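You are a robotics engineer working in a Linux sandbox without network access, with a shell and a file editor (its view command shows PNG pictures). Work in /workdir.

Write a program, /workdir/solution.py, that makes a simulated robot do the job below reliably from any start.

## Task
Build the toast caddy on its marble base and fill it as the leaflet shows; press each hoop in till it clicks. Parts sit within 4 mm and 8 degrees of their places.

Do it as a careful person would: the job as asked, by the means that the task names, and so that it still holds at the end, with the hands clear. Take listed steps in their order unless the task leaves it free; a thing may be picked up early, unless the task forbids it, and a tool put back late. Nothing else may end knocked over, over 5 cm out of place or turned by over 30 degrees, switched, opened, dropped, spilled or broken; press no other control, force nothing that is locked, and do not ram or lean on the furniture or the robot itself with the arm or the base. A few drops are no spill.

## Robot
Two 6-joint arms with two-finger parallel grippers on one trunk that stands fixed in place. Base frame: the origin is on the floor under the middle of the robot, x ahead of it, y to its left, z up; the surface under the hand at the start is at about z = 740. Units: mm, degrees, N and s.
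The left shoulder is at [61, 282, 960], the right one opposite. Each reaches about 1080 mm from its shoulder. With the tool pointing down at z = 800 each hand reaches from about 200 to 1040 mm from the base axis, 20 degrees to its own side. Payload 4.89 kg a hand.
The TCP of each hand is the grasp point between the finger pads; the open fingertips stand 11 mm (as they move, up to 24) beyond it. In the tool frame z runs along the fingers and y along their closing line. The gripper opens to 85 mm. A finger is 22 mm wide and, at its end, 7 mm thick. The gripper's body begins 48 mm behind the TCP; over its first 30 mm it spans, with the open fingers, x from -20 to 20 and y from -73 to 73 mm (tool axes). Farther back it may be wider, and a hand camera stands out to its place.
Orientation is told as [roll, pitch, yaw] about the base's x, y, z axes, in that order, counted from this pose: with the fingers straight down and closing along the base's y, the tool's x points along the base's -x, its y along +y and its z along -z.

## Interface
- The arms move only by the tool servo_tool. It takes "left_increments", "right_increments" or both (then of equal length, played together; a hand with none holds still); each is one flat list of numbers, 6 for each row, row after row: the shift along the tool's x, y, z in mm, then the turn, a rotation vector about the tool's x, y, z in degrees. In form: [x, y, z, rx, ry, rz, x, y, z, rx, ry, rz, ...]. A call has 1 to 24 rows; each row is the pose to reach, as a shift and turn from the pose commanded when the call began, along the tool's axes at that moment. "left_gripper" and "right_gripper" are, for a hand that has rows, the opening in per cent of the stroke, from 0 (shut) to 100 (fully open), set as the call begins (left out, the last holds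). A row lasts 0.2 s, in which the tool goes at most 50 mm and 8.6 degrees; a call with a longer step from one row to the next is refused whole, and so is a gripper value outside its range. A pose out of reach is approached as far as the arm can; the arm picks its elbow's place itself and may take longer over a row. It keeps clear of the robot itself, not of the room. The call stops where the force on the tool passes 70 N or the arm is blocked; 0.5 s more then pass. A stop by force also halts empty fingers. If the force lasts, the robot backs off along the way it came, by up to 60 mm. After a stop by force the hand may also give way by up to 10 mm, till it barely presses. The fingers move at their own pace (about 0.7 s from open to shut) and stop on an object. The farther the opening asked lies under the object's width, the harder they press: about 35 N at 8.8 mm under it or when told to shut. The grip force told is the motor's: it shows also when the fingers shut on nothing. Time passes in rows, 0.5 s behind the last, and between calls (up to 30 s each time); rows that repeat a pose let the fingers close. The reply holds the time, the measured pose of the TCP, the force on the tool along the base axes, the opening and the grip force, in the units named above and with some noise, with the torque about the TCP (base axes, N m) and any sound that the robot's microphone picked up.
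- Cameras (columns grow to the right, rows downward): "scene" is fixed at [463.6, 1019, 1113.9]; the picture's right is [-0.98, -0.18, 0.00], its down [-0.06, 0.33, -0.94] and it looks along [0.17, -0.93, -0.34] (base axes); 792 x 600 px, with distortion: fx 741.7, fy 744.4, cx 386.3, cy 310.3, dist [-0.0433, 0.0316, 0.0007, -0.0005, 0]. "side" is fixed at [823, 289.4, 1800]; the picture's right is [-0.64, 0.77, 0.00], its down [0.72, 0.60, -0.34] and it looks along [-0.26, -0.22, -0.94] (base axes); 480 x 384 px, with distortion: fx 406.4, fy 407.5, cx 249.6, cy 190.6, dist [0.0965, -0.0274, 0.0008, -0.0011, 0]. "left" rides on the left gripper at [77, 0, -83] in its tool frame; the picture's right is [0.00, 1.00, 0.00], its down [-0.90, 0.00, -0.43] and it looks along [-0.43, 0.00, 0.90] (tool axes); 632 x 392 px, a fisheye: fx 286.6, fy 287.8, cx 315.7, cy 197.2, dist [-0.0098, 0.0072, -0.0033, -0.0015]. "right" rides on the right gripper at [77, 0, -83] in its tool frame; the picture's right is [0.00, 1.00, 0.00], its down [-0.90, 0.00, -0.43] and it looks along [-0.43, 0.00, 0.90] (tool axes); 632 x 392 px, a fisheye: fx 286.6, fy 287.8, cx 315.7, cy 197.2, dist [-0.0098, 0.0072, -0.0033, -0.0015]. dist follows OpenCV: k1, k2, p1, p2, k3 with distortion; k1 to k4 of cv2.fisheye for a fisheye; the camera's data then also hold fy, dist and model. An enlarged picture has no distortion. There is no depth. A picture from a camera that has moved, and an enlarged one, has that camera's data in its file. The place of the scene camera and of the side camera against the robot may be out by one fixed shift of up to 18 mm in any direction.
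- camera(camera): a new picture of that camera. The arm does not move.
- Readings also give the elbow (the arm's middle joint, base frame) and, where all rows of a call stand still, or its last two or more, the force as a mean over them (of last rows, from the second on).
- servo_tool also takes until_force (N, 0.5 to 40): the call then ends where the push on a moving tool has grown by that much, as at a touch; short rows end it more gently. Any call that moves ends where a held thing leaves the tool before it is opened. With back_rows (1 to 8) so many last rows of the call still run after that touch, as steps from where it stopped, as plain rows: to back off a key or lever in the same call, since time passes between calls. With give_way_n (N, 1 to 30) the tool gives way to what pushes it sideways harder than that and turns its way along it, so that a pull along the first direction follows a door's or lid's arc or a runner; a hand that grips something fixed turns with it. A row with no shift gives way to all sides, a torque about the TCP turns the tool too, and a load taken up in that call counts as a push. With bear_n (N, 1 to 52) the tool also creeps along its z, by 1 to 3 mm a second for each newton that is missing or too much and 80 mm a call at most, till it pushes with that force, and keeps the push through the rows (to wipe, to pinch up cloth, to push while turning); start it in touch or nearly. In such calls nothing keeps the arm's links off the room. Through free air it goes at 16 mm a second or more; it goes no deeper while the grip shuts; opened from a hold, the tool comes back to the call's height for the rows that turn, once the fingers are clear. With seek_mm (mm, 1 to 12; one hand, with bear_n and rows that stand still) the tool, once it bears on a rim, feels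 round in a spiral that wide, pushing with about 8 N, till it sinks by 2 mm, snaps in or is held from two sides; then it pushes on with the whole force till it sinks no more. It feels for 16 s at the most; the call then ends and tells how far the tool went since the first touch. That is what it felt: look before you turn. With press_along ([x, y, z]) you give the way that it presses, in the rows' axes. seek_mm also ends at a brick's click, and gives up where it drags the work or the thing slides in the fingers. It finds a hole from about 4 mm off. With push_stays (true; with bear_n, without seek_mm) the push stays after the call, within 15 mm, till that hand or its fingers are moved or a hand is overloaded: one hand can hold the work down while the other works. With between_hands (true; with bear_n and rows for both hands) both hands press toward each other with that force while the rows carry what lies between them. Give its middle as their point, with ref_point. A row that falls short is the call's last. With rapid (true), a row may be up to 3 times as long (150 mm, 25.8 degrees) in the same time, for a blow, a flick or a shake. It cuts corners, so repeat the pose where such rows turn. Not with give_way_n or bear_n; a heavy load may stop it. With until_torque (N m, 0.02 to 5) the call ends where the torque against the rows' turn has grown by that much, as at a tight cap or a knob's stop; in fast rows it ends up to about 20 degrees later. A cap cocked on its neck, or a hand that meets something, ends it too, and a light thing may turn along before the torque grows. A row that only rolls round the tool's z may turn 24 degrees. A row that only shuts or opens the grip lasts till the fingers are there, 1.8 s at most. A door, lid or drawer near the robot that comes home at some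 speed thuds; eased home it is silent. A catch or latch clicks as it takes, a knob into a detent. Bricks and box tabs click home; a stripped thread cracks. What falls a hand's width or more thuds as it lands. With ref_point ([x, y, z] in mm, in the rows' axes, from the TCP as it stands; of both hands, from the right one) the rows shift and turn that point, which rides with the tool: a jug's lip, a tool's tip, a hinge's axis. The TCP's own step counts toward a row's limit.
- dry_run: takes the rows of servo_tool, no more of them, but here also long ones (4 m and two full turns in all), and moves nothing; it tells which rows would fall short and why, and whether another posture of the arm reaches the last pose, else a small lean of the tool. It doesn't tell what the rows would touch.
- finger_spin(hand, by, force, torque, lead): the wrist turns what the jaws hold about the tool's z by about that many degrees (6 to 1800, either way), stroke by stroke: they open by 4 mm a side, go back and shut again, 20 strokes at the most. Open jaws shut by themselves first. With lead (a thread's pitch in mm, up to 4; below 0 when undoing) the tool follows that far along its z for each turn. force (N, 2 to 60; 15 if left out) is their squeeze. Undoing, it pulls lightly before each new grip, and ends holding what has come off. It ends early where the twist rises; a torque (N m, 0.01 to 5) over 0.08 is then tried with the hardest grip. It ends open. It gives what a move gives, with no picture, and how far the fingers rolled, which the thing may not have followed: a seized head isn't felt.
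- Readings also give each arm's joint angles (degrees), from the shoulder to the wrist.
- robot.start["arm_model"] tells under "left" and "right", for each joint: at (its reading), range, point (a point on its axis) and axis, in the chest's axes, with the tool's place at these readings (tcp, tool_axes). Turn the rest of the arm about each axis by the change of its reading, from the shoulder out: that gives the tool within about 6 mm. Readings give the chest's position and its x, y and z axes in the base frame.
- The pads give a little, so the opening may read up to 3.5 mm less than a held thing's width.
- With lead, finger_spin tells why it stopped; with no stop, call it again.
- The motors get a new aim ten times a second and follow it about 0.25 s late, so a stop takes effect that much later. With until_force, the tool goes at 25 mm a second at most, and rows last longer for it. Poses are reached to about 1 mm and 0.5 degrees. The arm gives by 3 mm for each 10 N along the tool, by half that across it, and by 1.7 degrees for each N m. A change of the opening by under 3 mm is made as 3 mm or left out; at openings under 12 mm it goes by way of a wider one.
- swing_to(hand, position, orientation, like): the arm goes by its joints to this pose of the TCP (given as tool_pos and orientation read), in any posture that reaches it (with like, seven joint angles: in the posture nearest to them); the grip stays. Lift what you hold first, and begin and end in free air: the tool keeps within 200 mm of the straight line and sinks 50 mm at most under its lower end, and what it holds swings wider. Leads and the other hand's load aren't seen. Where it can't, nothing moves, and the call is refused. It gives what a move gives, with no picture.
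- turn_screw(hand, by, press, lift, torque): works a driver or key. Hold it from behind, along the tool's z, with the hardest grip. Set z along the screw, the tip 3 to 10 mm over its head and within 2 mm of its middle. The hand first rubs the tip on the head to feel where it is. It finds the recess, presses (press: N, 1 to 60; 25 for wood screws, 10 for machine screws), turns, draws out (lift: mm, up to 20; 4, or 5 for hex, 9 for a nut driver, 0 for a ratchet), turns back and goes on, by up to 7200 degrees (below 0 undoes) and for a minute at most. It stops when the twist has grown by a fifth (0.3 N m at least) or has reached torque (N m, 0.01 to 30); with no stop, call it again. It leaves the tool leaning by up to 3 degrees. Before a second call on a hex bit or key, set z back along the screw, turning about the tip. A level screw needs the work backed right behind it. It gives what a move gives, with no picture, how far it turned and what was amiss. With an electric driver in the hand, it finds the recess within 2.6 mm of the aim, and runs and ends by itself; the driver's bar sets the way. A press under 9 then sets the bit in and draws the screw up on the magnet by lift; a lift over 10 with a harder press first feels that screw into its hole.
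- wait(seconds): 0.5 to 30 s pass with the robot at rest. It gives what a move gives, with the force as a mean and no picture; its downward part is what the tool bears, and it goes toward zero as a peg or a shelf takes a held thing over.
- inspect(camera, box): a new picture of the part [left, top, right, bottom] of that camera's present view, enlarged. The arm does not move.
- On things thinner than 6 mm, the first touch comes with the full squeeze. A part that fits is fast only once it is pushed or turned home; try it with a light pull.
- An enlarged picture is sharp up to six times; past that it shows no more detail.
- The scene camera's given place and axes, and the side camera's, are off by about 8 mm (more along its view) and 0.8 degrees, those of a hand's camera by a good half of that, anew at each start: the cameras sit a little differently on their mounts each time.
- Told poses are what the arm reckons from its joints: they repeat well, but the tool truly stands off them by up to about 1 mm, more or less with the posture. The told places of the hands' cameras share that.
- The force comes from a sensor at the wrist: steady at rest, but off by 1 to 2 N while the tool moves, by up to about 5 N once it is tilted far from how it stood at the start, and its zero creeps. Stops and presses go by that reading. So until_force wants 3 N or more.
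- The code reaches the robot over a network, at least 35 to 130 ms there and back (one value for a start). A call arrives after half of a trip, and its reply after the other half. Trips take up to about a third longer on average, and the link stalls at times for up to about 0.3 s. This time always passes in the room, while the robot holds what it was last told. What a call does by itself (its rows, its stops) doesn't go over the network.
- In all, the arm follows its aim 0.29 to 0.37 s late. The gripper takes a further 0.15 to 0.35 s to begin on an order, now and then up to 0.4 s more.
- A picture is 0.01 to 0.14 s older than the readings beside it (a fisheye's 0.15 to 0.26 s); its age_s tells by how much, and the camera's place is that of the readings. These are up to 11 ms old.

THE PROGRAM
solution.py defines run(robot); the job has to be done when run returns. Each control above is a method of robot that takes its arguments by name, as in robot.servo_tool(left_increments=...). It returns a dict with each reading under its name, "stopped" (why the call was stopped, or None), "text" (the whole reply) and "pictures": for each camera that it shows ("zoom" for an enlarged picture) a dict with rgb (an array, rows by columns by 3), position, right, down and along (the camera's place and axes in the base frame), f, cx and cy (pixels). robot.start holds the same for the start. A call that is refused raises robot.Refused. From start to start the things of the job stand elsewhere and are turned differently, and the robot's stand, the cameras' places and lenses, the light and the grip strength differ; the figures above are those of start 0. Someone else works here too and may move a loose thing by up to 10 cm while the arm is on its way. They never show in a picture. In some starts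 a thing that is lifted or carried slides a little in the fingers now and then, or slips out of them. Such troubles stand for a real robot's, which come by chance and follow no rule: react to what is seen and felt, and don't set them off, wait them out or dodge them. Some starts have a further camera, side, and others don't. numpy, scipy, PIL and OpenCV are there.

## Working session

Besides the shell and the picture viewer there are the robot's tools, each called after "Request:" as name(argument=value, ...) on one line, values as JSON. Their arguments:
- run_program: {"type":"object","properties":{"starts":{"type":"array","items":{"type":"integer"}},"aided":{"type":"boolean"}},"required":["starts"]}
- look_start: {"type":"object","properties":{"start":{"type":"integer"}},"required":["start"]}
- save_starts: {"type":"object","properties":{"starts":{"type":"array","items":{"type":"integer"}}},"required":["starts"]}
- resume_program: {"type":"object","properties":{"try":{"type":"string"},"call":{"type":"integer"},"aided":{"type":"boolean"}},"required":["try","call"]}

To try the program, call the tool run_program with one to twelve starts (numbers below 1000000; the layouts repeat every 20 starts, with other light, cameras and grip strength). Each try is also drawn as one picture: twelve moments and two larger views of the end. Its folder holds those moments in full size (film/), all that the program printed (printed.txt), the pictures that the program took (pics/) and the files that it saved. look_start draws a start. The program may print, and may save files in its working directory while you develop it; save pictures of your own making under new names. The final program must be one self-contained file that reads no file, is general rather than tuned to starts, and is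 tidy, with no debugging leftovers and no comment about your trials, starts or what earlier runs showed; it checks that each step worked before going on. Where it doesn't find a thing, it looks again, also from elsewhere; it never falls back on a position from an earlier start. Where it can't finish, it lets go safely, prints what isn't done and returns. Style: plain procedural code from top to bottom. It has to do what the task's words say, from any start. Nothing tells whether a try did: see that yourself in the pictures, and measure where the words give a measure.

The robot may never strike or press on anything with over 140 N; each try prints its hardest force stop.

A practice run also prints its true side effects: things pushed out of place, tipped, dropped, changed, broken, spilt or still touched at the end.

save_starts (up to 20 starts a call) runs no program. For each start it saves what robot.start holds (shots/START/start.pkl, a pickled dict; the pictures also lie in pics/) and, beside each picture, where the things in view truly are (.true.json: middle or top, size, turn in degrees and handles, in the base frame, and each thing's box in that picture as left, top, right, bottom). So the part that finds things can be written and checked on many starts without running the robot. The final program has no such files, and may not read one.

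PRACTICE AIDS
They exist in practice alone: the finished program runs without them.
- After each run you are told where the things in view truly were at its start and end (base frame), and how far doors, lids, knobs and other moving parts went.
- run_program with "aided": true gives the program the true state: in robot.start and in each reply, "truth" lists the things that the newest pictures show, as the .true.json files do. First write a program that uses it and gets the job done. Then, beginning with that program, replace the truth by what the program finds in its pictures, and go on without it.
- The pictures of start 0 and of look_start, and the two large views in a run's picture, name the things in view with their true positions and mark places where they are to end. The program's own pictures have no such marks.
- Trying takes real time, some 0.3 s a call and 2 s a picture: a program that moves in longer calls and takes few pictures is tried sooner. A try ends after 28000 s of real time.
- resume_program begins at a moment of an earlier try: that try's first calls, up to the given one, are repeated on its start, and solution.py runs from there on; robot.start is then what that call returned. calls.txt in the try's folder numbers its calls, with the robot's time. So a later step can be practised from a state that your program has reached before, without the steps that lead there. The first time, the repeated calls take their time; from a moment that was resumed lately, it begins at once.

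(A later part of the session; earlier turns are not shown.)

Request:
run_program(starts=[2,8,4,10], aided=true)

```text
start 2: the program ran to its end; ended at 550 s after 312 calls; force stops 0; side effects: none; picture: runs/022_start2/film.png
truly, at the start (base frame, mm): marble caddy base middle [586.0, -71.0, 751.0], turned 2.0 degrees; red jam pot middle [539.0, 416.0, 767.0], turned -171.0 degrees; blue butter pot middle [687.0, 360.0, 772.0], turned 22.0 degrees; toast triangle middle [575.0, -256.0, 788.0], turned 0.0 degrees; toast triangle middle [575.0, -322.0, 788.0], turned 0.0 degrees; toast triangle middle [575.0, -388.0, 788.0], turned 0.0 degrees; toast triangle middle [575.0, -454.0, 788.0], turned 0.0 degrees; copper hoop middle [531.0, 349.0, 783.0], turned -3.0 degrees; copper hoop middle [529.0, 299.0, 783.0], turned -3.0 degrees; copper hoop middle [526.0, 249.0, 783.0], turned -3.0 degrees; copper hoop middle [523.0, 199.0, 783.0], turned -3.0 degrees; copper hoop middle [520.0, 149.0, 783.0], turned -3.0 degrees; blue cooling board middle [594.0, -355.0, 759.0], turned -90.0 degrees; black parts board middle [586.0, 246.0, 752.0], turned -93.0 degrees; napkin middle [576.0, -620.0, 763.0], its own corners [[583.0, -635.0, 741.0], [639.0, -701.0, 745.0], [652.0, -629.0, 771.0], [457.0, -533.0, 743.0]], 23% lying open; leaflet middle [858.0, -53.0, 873.0], turned -90.0 degrees
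truly, at the end (base frame, mm): marble caddy base middle [585.0, -72.0, 751.0], turned 2.0 degrees; red jam pot middle [539.0, 416.0, 767.0], turned -171.0 degrees; blue butter pot middle [687.0, 360.0, 772.0], turned 22.0 degrees; toast triangle middle [575.0, -256.0, 788.0], turned 0.0 degrees; toast triangle middle [575.0, -322.0, 788.0], turned 0.0 degrees; toast triangle middle [575.0, -388.0, 788.0], turned 0.0 degrees; toast triangle middle [575.0, -454.0, 788.0], turned 0.0 degrees; copper hoop middle [587.0, -119.0, 779.0], turned 1.0 degrees; copper hoop middle [586.0, -96.0, 779.0], turned 2.0 degrees; copper hoop middle [585.0, -72.0, 779.0], turned 2.0 degrees; copper hoop middle [585.0, -48.0, 779.0], turned 2.0 degrees; copper hoop middle [584.0, -24.0, 779.0], turned 1.0 degrees; napkin middle [576.0, -620.0, 763.0], its own corners [[583.0, -635.0, 741.0], [639.0, -701.0, 745.0], [652.0, -629.0, 771.0], [457.0, -533.0, 743.0]], 23% lying open; blue cooling board middle [594.0, -355.0, 759.0], turned -90.0 degrees; black parts board middle [586.0, 246.0, 752.0], turned -93.0 degrees
62 hoop 1: the hoop slipped out of the fingers
106 hoop 2: the hoop slipped out of the fingers
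179 hoop 3: the hoop slipped out of the fingers
230 hoop 4: the hoop slipped out of the fingers
278 hoop 4: stopped in row 1 (left hand): the held thing left the tool; the commanded pose is now the measured one
326 hoop 4: the hoop slipped out of the fingers
442 hoop 5: the hoop slipped out of the fingers
471 hoop 5: the hoop slipped out of the fingers
550 The caddy is built and filled.

start 8: the program ran to its end; ended at 474 s after 267 calls; force stops 0; side effects: none; picture: runs/022_start8/film.png
truly, at the start (base frame, mm): marble caddy base middle [578.0, 147.0, 751.0], turned -8.0 degrees; red jam pot middle [465.0, 259.0, 762.0], turned -28.0 degrees; blue butter pot middle [463.0, 535.0, 772.0], turned 177.0 degrees; toast triangle middle [560.0, -59.0, 788.0], turned 0.0 degrees; toast triangle middle [560.0, -125.0, 788.0], turned 0.0 degrees; toast triangle middle [559.0, -191.0, 788.0], turned 0.0 degrees; toast triangle middle [559.0, -257.0, 788.0], turned 0.0 degrees; copper hoop middle [534.0, 535.0, 783.0], turned 0.0 degrees; copper hoop middle [534.0, 485.0, 783.0], turned 0.0 degrees; copper hoop middle [534.0, 435.0, 783.0], turned 0.0 degrees; copper hoop middle [534.0, 385.0, 783.0], turned 0.0 degrees; copper hoop middle [534.0, 335.0, 783.0], turned 0.0 degrees; black parts board middle [594.0, 435.0, 752.0], turned -90.0 degrees; blue cooling board middle [579.0, -158.0, 759.0], turned -90.0 degrees; leaflet middle [856.0, 137.0, 873.0], turned -91.0 degrees; napkin middle [576.0, -420.0, 763.0], its own corners [[583.0, -435.0, 741.0], [639.0, -501.0, 745.0], [652.0, -429.0, 771.0], [457.0, -333.0, 743.0]], 23% lying open
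truly, at the end (base frame, mm): marble caddy base middle [578.0, 147.0, 751.0], turned -8.0 degrees; red jam pot middle [465.0, 259.0, 762.0], turned -28.0 degrees; blue butter pot middle [463.0, 535.0, 772.0], turned 177.0 degrees; toast triangle middle [560.0, -59.0, 788.0], turned 0.0 degrees; toast triangle middle [560.0, -125.0, 788.0], turned 0.0 degrees; toast triangle middle [559.0, -191.0, 788.0], turned 0.0 degrees; toast triangle middle [559.0, -257.0, 788.0], turned 0.0 degrees; copper hoop middle [571.0, 99.0, 779.0], turned -8.0 degrees; copper hoop middle [574.0, 123.0, 779.0], turned -8.0 degrees; copper hoop middle [578.0, 147.0, 779.0], turned -8.0 degrees; copper hoop middle [581.0, 171.0, 779.0], turned -8.0 degrees; copper hoop middle [584.0, 194.0, 779.0], turned -7.0 degrees; napkin middle [576.0, -420.0, 763.0], its own corners [[583.0, -435.0, 741.0], [639.0, -501.0, 745.0], [652.0, -429.0, 771.0], [457.0, -333.0, 743.0]], 23% lying open; black parts board middle [594.0, 435.0, 752.0], turned -90.0 degrees
62 hoop 1: the hoop slipped out of the fingers
98 hoop 2: the hoop slipped out of the fingers
163 hoop 3: the hoop slipped out of the fingers
202 hoop 4: the hoop slipped out of the fingers
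331 hoop 5: the hoop slipped out of the fingers
386 hoop 5: the hoop slipped out of the fingers
474 The caddy is built and filled.

start 4: the program ran to its end; ended at 501 s after 272 calls; force stops 0; side effects: none; picture: runs/022_start4/film.png
truly, at the start (base frame, mm): marble caddy base middle [645.0, -5.0, 751.0], turned 11.0 degrees; red jam pot middle [501.0, 173.0, 762.0], turned 91.0 degrees; blue butter pot middle [529.0, 255.0, 768.0], turned 83.0 degrees; toast triangle middle [665.0, -202.0, 788.0], turned -3.0 degrees; toast triangle middle [661.0, -268.0, 788.0], turned -3.0 degrees; toast triangle middle [657.0, -334.0, 788.0], turned -3.0 degrees; toast triangle middle [653.0, -400.0, 788.0], turned -3.0 degrees; copper hoop middle [634.0, 385.0, 783.0], turned 0.0 degrees; copper hoop middle [634.0, 335.0, 783.0], turned 0.0 degrees; copper hoop middle [634.0, 285.0, 783.0], turned 0.0 degrees; copper hoop middle [634.0, 235.0, 783.0], turned 0.0 degrees; copper hoop middle [634.0, 185.0, 783.0], turned 0.0 degrees; blue cooling board middle [678.0, -302.0, 759.0], turned -93.0 degrees; black parts board middle [694.0, 285.0, 752.0], turned -90.0 degrees; napkin middle [676.0, -570.0, 763.0], its own corners [[683.0, -585.0, 741.0], [739.0, -651.0, 745.0], [752.0, -579.0, 771.0], [557.0, -483.0, 743.0]], 23% lying open
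truly, at the end (base frame, mm): marble caddy base middle [645.0, -5.0, 751.0], turned 11.0 degrees; red jam pot middle [501.0, 173.0, 762.0], turned 91.0 degrees; blue butter pot middle [529.0, 255.0, 768.0], turned 81.0 degrees; toast triangle middle [665.0, -202.0, 788.0], turned -3.0 degrees; toast triangle middle [661.0, -268.0, 788.0], turned -3.0 degrees; toast triangle middle [657.0, -334.0, 788.0], turned -3.0 degrees; toast triangle middle [653.0, -400.0, 788.0], turned -3.0 degrees; copper hoop middle [654.0, -52.0, 779.0], turned 11.0 degrees; copper hoop middle [649.0, -28.0, 779.0], turned 10.0 degrees; copper hoop middle [645.0, -5.0, 779.0], turned 11.0 degrees; copper hoop middle [640.0, 19.0, 779.0], turned 11.0 degrees; copper hoop middle [636.0, 42.0, 779.0], turned 11.0 degrees; napkin middle [676.0, -570.0, 763.0], its own corners [[683.0, -585.0, 741.0], [739.0, -651.0, 745.0], [752.0, -579.0, 771.0], [557.0, -483.0, 743.0]], 23% lying open; blue cooling board middle [678.0, -302.0, 759.0], turned -93.0 degrees; black parts board middle [694.0, 285.0, 752.0], turned -90.0 degrees
63 hoop 1: the hoop slipped out of the fingers
103 hoop 2: the hoop slipped out of the fingers
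210 hoop 3: the hoop slipped out of the fingers
303 hoop 3: the hoop slipped out of the fingers
358 hoop 4: the hoop slipped out of the fingers
413 hoop 5: the hoop slipped out of the fingers
501 The caddy is built and filled.

start 10: the program ran to its end; ended at 508 s after 280 calls; force stops 0; side effects: none; picture: runs/022_start10/film.png
truly, at the start (base frame, mm): marble caddy base middle [718.0, 133.0, 751.0], turned -6.0 degrees; red jam pot middle [607.0, 172.0, 762.0], turned -102.0 degrees; blue butter pot middle [866.0, 533.0, 772.0], turned -25.0 degrees; toast triangle middle [725.0, -56.0, 788.0], turned 0.0 degrees; toast triangle middle [725.0, -122.0, 788.0], turned 0.0 degrees; toast triangle middle [725.0, -188.0, 788.0], turned 0.0 degrees; toast triangle middle [725.0, -254.0, 788.0], turned 0.0 degrees; copper hoop middle [667.0, 532.0, 783.0], turned 3.0 degrees; copper hoop middle [670.0, 482.0, 783.0], turned 3.0 degrees; copper hoop middle [673.0, 433.0, 783.0], turned 3.0 degrees; copper hoop middle [676.0, 383.0, 783.0], turned 3.0 degrees; copper hoop middle [679.0, 333.0, 783.0], turned 3.0 degrees; black parts board middle [733.0, 436.0, 752.0], turned -87.0 degrees; blue cooling board middle [744.0, -155.0, 759.0], turned -90.0 degrees; napkin middle [726.0, -420.0, 763.0], its own corners [[733.0, -435.0, 741.0], [789.0, -501.0, 745.0], [802.0, -429.0, 771.0], [607.0, -333.0, 743.0]], 23% lying open
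truly, at the end (base frame, mm): marble caddy base middle [718.0, 133.0, 751.0], turned -6.0 degrees; red jam pot middle [607.0, 172.0, 762.0], turned -102.0 degrees; blue butter pot middle [866.0, 533.0, 772.0], turned -25.0 degrees; toast triangle middle [725.0, -56.0, 788.0], turned 0.0 degrees; toast triangle middle [725.0, -122.0, 788.0], turned 0.0 degrees; toast triangle middle [725.0, -188.0, 788.0], turned 0.0 degrees; toast triangle middle [725.0, -254.0, 788.0], turned 0.0 degrees; copper hoop middle [713.0, 85.0, 779.0], turned 174.0 degrees; copper hoop middle [715.0, 109.0, 779.0], turned -6.0 degrees; copper hoop middle [718.0, 133.0, 779.0], turned -6.0 degrees; copper hoop middle [720.0, 157.0, 779.0], turned -6.0 degrees; copper hoop middle [722.0, 181.0, 779.0], turned -6.0 degrees; napkin middle [726.0, -420.0, 763.0], its own corners [[733.0, -435.0, 741.0], [789.0, -501.0, 745.0], [802.0, -429.0, 771.0], [607.0, -333.0, 743.0]], 23% lying open; black parts board middle [733.0, 436.0, 752.0], turned -87.0 degrees
63 hoop 1: the hoop slipped out of the fingers
105 hoop 2: the hoop slipped out of the fingers
166 hoop 3: the hoop slipped out of the fingers
310 hoop 4: the hoop slipped out of the fingers
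354 hoop 5: the hoop slipped out of the fingers
419 hoop 5: the hoop slipped out of the fingers
508 The caddy is built and filled.
```

```bash
cd /workdir && ls -la . src dev && wc -l src/*.py && cat build.sh && cat dev/mkdrop.sh
```

```text
.:
total 168
drwxr-xr-x 10 agent agent  4096 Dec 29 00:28 .
drwxr-xr-x 22 root  root   4096 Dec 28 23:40 ..
drwxr-xr-x  2 agent agent  4096 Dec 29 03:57 __pycache__
-rwxr-xr-x  1 agent agent   200 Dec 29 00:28 build.sh
drwxr-xr-x  3 agent agent  4096 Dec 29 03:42 dev
-rw-r--r--  1 agent agent   922 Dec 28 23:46 leaf.py
-rwxr-xr-x  1 agent agent   700 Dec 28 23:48 m.py
drwxr-xr-x  2 agent agent  4096 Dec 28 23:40 pics
drwxr-xr-x 70 agent agent  4096 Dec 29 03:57 runs
drwxr-xr-x 42 agent agent  4096 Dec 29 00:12 shots
-rw-r--r--  1 agent agent 80140 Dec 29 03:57 solution.py
drwxr-xr-x  2 agent agent  4096 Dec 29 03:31 src
drwxr-xr-x  3 agent agent  4096 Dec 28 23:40 start0
-rw-r--r--  1 agent agent   606 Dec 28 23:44 summ.py
-rw-r--r--  1 agent agent 30294 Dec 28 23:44 summ.txt
drwxr-xr-x  2 agent agent  4096 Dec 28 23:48 v

dev:
total 160
drwxr-xr-x  3 agent agent 4096 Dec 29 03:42 .
drwxr-xr-x 10 agent agent 4096 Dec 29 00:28 ..
-rw-r--r--  1 agent agent 1174 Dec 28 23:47 e1.py
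-rw-r--r--  1 agent agent 1849 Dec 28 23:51 e2.py
-rw-r--r--  1 agent agent 3048 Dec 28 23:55 e3.py
-rw-r--r--  1 agent agent  659 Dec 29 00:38 e4.py
-rw-r--r--  1 agent agent  735 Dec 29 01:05 gaps.py
-rw-r--r--  1 agent agent 1265 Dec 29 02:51 hoopset.py
-rw-r--r--  1 agent agent 2937 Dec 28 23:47 lib0.py
-rw-r--r--  1 agent agent 4319 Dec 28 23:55 lib1.py
-rwxr-xr-x  1 agent agent  203 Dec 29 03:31 mkdrop.sh
-rw-r--r--  1 agent agent 1346 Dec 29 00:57 mkresume.py
-rw-r--r--  1 agent agent 3228 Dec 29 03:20 off.py
-rw-r--r--  1 agent agent  762 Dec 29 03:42 picks.py
-rw-r--r--  1 agent agent  633 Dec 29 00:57 potfits.py
-rw-r--r--  1 agent agent  946 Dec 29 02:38 potset.py
-rw-r--r--  1 agent agent 2472 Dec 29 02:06 prof.py
-rw-r--r--  1 agent agent  400 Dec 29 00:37 show.py
drwxr-xr-x  2 agent agent 4096 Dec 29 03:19 src_old
-rw-r--r--  1 agent agent  151 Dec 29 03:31 sub.py
-rw-r--r--  1 agent agent  580 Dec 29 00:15 t1.py
-rw-r--r--  1 agent agent 1056 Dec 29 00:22 t2.py
-rw-r--r--  1 agent agent  499 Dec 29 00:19 t3.py
-rw-r--r--  1 agent agent  719 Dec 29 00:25 t4.py
-rw-r--r--  1 agent agent  924 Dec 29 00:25 t5.py
-rw-r--r--  1 agent agent  725 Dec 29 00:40 t6.py
-rw-r--r--  1 agent agent  599 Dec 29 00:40 t7.py
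-rw-r--r--  1 agent agent 1401 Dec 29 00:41 t8.py
-rw-r--r--  1 agent agent  789 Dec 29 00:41 t9.py
-rw-r--r--  1 agent agent 2417 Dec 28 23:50 t_cal.py
-rw-r--r--  1 agent agent 2139 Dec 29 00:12 t_col.py
-rw-r--r--  1 agent agent 1309 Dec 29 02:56 t_hoop.py
-rw-r--r--  1 agent agent  566 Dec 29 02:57 t_hoop2.py
-rw-r--r--  1 agent agent  454 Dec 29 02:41 t_pot.py
-rw-r--r--  1 agent agent 1283 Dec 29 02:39 t_pot2.py
-rw-r--r--  1 agent agent  633 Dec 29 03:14 t_stand.py
-rw-r--r--  1 agent agent 1150 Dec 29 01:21 x_toast.py
-rw-r--r--  1 agent agent 1347 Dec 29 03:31 y_drop.py
-rw-r--r--  1 agent agent 3922 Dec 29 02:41 y_drop_old.py

src:
total 104
drwxr-xr-x  2 agent agent  4096 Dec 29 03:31 .
drwxr-xr-x 10 agent agent  4096 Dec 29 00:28 ..
-rw-r--r--  1 agent agent  4241 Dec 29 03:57 a_head.py
-rw-r--r--  1 agent agent  6522 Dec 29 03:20 b_motion.py
-rw-r--r--  1 agent agent 30277 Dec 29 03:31 c_vision.py
-rw-r--r--  1 agent agent 13626 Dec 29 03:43 d_find.py
-rw-r--r--  1 agent agent 11322 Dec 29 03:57 e_grip.py
-rw-r--r--  1 agent agent  7928 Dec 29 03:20 f_task.py
-rw-r--r--  1 agent agent  4789 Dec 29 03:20 x_debug.py
-rw-r--r--  1 agent agent  1435 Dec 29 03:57 y_drop.py
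  139 src/a_head.py
  179 src/b_motion.py
  636 src/c_vision.py
  309 src/d_find.py
  227 src/e_grip.py
  200 src/f_task.py
   67 src/x_debug.py
   31 src/y_drop.py
 1788 total
#!/bin/bash
# build.sh [final]
cd /workdir; if [ "$1" = final ]; then cat src/[a-w]*.py > solution.py; else cat src/[a-z]*.py > solution.py; fi; python3 -m py_compile solution.py && wc -l solution.py
#!/bin/bash
# mkdrop.sh seed hooprate potrate "when" "slice"
cd /workdir; (echo "_SEED=$1; _RATE=dict(hoop=$2,pot=$3,toast=0); _WHEN=$4; _PARTS=slice($5)"; cat dev/y_drop.py) > src/y_drop.py; ./build.sh
```

```bash
cd /workdir && cat src/a_head.py src/b_motion.py
```

```text
"""Builds the toast caddy as the leaflet shows: five hoops, two pots, four slices of toast.

Parts are found with the hand cameras: roughly by matching their plan in a picture laid flat on
the table, then exactly by fitting their outline to the edges in enlarged pictures.
A pose is a pair (position, rotation matrix) in the base frame; units are mm, degrees and N.
"""
from contextlib import suppress
from functools import partial

import cv2
import numpy as np
from scipy.ndimage import gaussian_filter1d, map_coordinates, maximum_filter, maximum_filter1d
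from scipy.spatial import cKDTree
from scipy.spatial.transform import Rotation

# ---------------------------------------------------------------- sizes of the parts

TABLE_Z = 740.0
BOARD_SIZE = (300.0, 300.0, 10.0)
BASE_SIZE = (95.0, 226.0, 22.0)
STAND_SIZE = (90.0, 260.0, 14.0)
STAND_PITCH = 50.0
HOOP_PITCH = 24.0
HOOP_SPAN = 60.0
HOOP_HEIGHT = 66.5
HOOP_BEND = 18.0
WIRE = 5.0
HOLE_RADIUS = 2.95
HOLE_DEPTH = 16.0
WELL_OFFSET = 83.0
WELL_DEPTH = 16.0
WELL_RADIUS = 22.7
POT_SIZE = 44.0
POT_CHAMFER = 2.0
MOUTH_RADIUS = 19.5
TOAST_THICKNESS = 11.5
TOAST_HEIGHT = 76.0
TOAST_PEAK_X = 7.0
TOAST_PITCH = 66.0
TOAST_PROFILE = np.array([
    (-69.5, 0), (68, 0), (66.6, 17.4), (63.7, 28.9), (55.7, 42.2), (45.3, 50.8), (33.7, 59.6), (21.4, 68),
    (13.7, 73), (6.9, 75.5), (-0.9, 74.6), (-8.4, 69.4), (-20.7, 56), (-32.3, 42.2), (-40.1, 34),
    (-46.9, 24.5), (-51.1, 16.7), (-60.1, 9.3), (-66.8, 5.4)])

MARBLE_TINT = np.array([1.04, 1.0, 0.96])

HANDS = ("left", "right")
STROKE = 85.0
FINGER_WIDTH = 22.0
UP = np.array([0.0, 0.0, 1.0])
DOWN = np.diag([-1.0, 1.0, -1.0])
# Balls (x, y, z, radius) in the tool's frame that cover the fingers, the camera, the gripper and the wrist.
HAND_BALLS = np.array([(0, 42, 0, 22), (0, -42, 0, 22), (0, 42, -45, 35), (0, -42, -45, 35), (77, 0, -83, 25),
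                       (0, 0, -100, 48), (0, 0, -165, 55), (0, 0, -230, 60), (0, 0, -300, 95)], float)

state = {}


class Setback(Exception):
    """A step did not go as planned; it is tried again after a fresh look."""


# ---------------------------------------------------------------- geometry

def unit(vectors):
    return vectors / (np.linalg.norm(vectors, axis=-1, keepdims=True) + 1e-12)


def turn(vector):
    """The rotation matrix of a rotation vector."""
    return Rotation.from_rotvec(np.array(vector, float), degrees=True).as_matrix()


def turn_vector(rotation):
    return Rotation.from_matrix(rotation).as_rotvec(degrees=True)


def yawed(angle):
    return turn([0, 0, angle])


def heading(direction):
    return np.degrees(np.arctan2(direction[1], direction[0]))


def wrapped(angle, period=360.0):
    return (angle + period / 2) % period - period / 2


def angle_between(first, second):
    return np.degrees(np.arccos(np.clip(unit(first) @ unit(second), -1, 1)))


def placed(pose, points):
    """Points given in the frame of the pose, in the outer frame."""
    return pose[0] + np.asarray(points, float) @ pose[1].T


def local(pose, points):
    return (np.asarray(points, float) - pose[0]) @ pose[1]


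def compose(outer, inner):
    return placed(outer, inner[0]), outer[1] @ inner[1]


def inverse(pose):
    return -pose[0] @ pose[1], pose[1].T


def shifted(pose, offset):
    return placed(pose, offset), pose[1]


def box_corners(low, high):
    return np.array([(x, y, z) for x in (low[0], high[0]) for y in (low[1], high[1])
                     for z in (low[2], high[2])], float)


def fingertip_reach(opening):
    """How far the fingertips stand beyond the TCP: they swing on an arc as they shut."""
    return 24.0 - 13.0 * (max(opening - 8.0, 0.0) / (STROKE - 8.0)) ** 2.3


def axes_from(x, z):
    return np.column_stack([x, np.cross(z, x), z])


def frame_along(axis):
    """The least turn that takes z to the axis."""
    pivot = np.cross(UP, axis) + [1e-9, 0, 0]
    return turn(unit(pivot) * angle_between(UP, axis))


def on_table(points):
    """Which points are on the open table, and not behind the foot of the leaflet that stands beyond the base."""
    x, y, _ = np.moveaxis(points, -1, 0)
    base_x, base_y, _ = state["base"][0]
    return (x > 250) & (x < 960) & (abs(y) < 720) & ((x < base_x + 235) | (abs(y - base_y) > 270))


# ---------------------------------------------------------------- moving the arms

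def command(control, **arguments):
    try:
        reply = getattr(state["robot"], control)(**arguments)
    except state["robot"].Refused as refusal:
        raise Setback(f"the robot refused a move ({refusal})")
    state["reply"].update(reply)
    return reply


def tool_pose(hand):
    angles = state["reply"][hand + "_orientation"]
    return (np.array(state["reply"][hand + "_tool_pos"], float),
            Rotation.from_euler("xyz", angles, degrees=True).as_matrix() @ DOWN)


def opening_of(hand):
    return state["reply"][hand + "_width"]


def grip_force(hand):
    return state["reply"][hand + "_gripper_force"]


def other(hand):
    return "right" if hand == "left" else "left"


def side_of(hand):
    return 1 if hand == "left" else -1


def nearer_hand(point):
    return "left" if point[1] > 0 else "right"


def rows_to(hand, poses):
    """The poses as shifts and turns from where the tool is."""
    origin = inverse(tool_pose(hand))
    return [np.append(shift, turn_vector(rotation)) for shift, rotation in (compose(origin, pose) for pose in poses)]


def in_reach(hand, poses):
    reply = command("dry_run", **{hand + "_increments": np.ravel(rows_to(hand, poses)).tolist()})
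    return "fall short" not in reply["text"]


def servo(hand, rows, opening=None, **options):
    """Runs the rows. Returns whether they ended early at a touch."""
    options[hand + "_increments"] = np.ravel(rows).tolist()
    if opening is not None:
        options[hand + "_gripper"] = float(np.clip(100 * opening / STROKE, 0, 100))
    reply = command("servo_tool", **options)
    stopped = reply["stopped"] or ""
    state["clicked"] |= any(word in str(reply.get("heard")) for word in ("snap", "click"))
    for holder, (part, _) in list(state["held"].items()):
        if opening_of(holder) < part["width"] - 3.6 or (holder == hand and "left the tool" in stopped):
            state["last seen"] = held_pose(holder)[0]
            del state["held"][holder]
            raise Setback(f"the {part['kind']} slipped out of the fingers")
    if stopped and "until_force" not in options:
        raise Setback(stopped)
    return bool(stopped)


def held_pose(hand):
    return compose(tool_pose(hand), state["held"][hand][1])


def set_opening(hand, opening):
    servo(hand, [np.zeros(6)], opening)


def yaw_and_tilt(rotation):
    """A tool's orientation as a yaw, and the tilt away from pointing straight down that precedes it."""
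    x, y, z, w = Rotation.from_matrix(rotation @ DOWN).as_quat()
    yaw = wrapped(np.degrees(2 * np.arctan2(z, w)))
    return yaw, turn_vector(yawed(-yaw) @ rotation @ DOWN)


def path_between(start, goal, step):
    """Poses on the straight way to the goal, easing in and out, without what is finer than the arm can do.
    The wrist never turns through the back, where its stop is."""
    shift = np.where(abs(goal[0] - start[0]) > 0.4, goal[0] - start[0], 0)
    rotation = goal[1] if np.linalg.norm(turn_vector(start[1].T @ goal[1])) > 0.45 else start[1]
    (first_yaw, first_tilt), (last_yaw, last_tilt) = yaw_and_tilt(start[1]), yaw_and_tilt(rotation)
    angle = np.hypot(last_yaw - first_yaw, np.linalg.norm(last_tilt - first_tilt))
    count = int(np.ceil(max(np.linalg.norm(shift) / step, angle / 7.0, 1e-6)))
    shares = np.cumsum(np.convolve(np.ones(count) / count, [0.5, 0.5]))
    return [(start[0] + share * shift,
             yawed(first_yaw + share * (last_yaw - first_yaw))
             @ turn(first_tilt + share * (last_tilt - first_tilt)) @ DOWN) for share in [*shares, 1.0]]


def move(hand, goal, opening=None, step=40.0, **options):
    """Goes straight to the goal. Returns whether the move ended early at a touch."""
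    path = path_between(tool_pose(hand), goal, step)
    for leg in np.array_split(np.arange(len(path)), int(np.ceil(len(path) / 22))):
        if servo(hand, rows_to(hand, [path[i] for i in leg]), opening, **options):
            return True
        if miss(hand, path[leg[-1]]) > 12:
            raise Setback("the arm does not get where it should")
        opening = None
    return False


def miss(hand, goal):
    """How far the tool is from the goal, with a degree counted as a millimetre."""
    return np.linalg.norm(rows_to(hand, [goal]))


def settle(hand, goal, tolerance=1.3):
    for _ in range(2):
        if miss(hand, goal) > tolerance:
            move(hand, goal, step=15.0)
    if miss(hand, goal) > 3:
        raise Setback("the arm does not reach its goal")


def moved_by(hand, shift):
    position, rotation = tool_pose(hand)
    return position + shift, rotation


def feel(hand, goal, force=5.0, step=5.0):
    """Goes slowly to the goal. Returns whether it touched something on the way."""
    return move(hand, goal, step=step, until_force=force)


def back_off(hand, distance):
    move(hand, shifted(tool_pose(hand), (0, 0, -distance)), step=20.0)


def at_height(pose, z):
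    return np.append(pose[0][:2], z), pose[1]


def clear_height(hand):
    """The TCP's height at which the hand and its load pass over all that stands on the table."""
    load = state["held"][hand][0]["height"] if hand in state["held"] else 0
    return state["table"] + 132 + load


def rise(hand, z=None):
    z = z or clear_height(hand)
    if tool_pose(hand)[0][2] < z - 3:
        move(hand, at_height(tool_pose(hand), z), step=25.0)


def parking(hand):
    return np.array([480.0, 500.0 * side_of(hand), state["table"] + 300]), DOWN


def park(hand):
    if miss(hand, parking(hand)) > 10:
        rise(hand)
        move(hand, parking(hand))


def hands_gap(first, second):
    """The room between two hands at these poses."""
    first, second = (placed(pose, HAND_BALLS[:, :3]) for pose in (first, second))
    radii = HAND_BALLS[:, 3]
    return np.min(np.linalg.norm(first[:, None] - second, axis=-1) - radii[:, None] - radii)


def travel(hand, goal, opening=None):
    """Goes to the goal, or over it where it lies low, without sweeping through things on the table.
    The other hand is parked first if it is in the way, or if the arms would cross."""
    rise(hand)
    over = at_height(goal, max(goal[0][2], clear_height(hand)))
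    way = path_between(tool_pose(hand), over, 30.0) + path_between(over, goal, 30.0)
    neighbour = tool_pose(other(hand))
    if side_of(hand) * (goal[0][1] - neighbour[0][1]) < 30 or min(hands_gap(pose, neighbour) for pose in way) < 15:
        park(other(hand))
    move(hand, over, opening)
```

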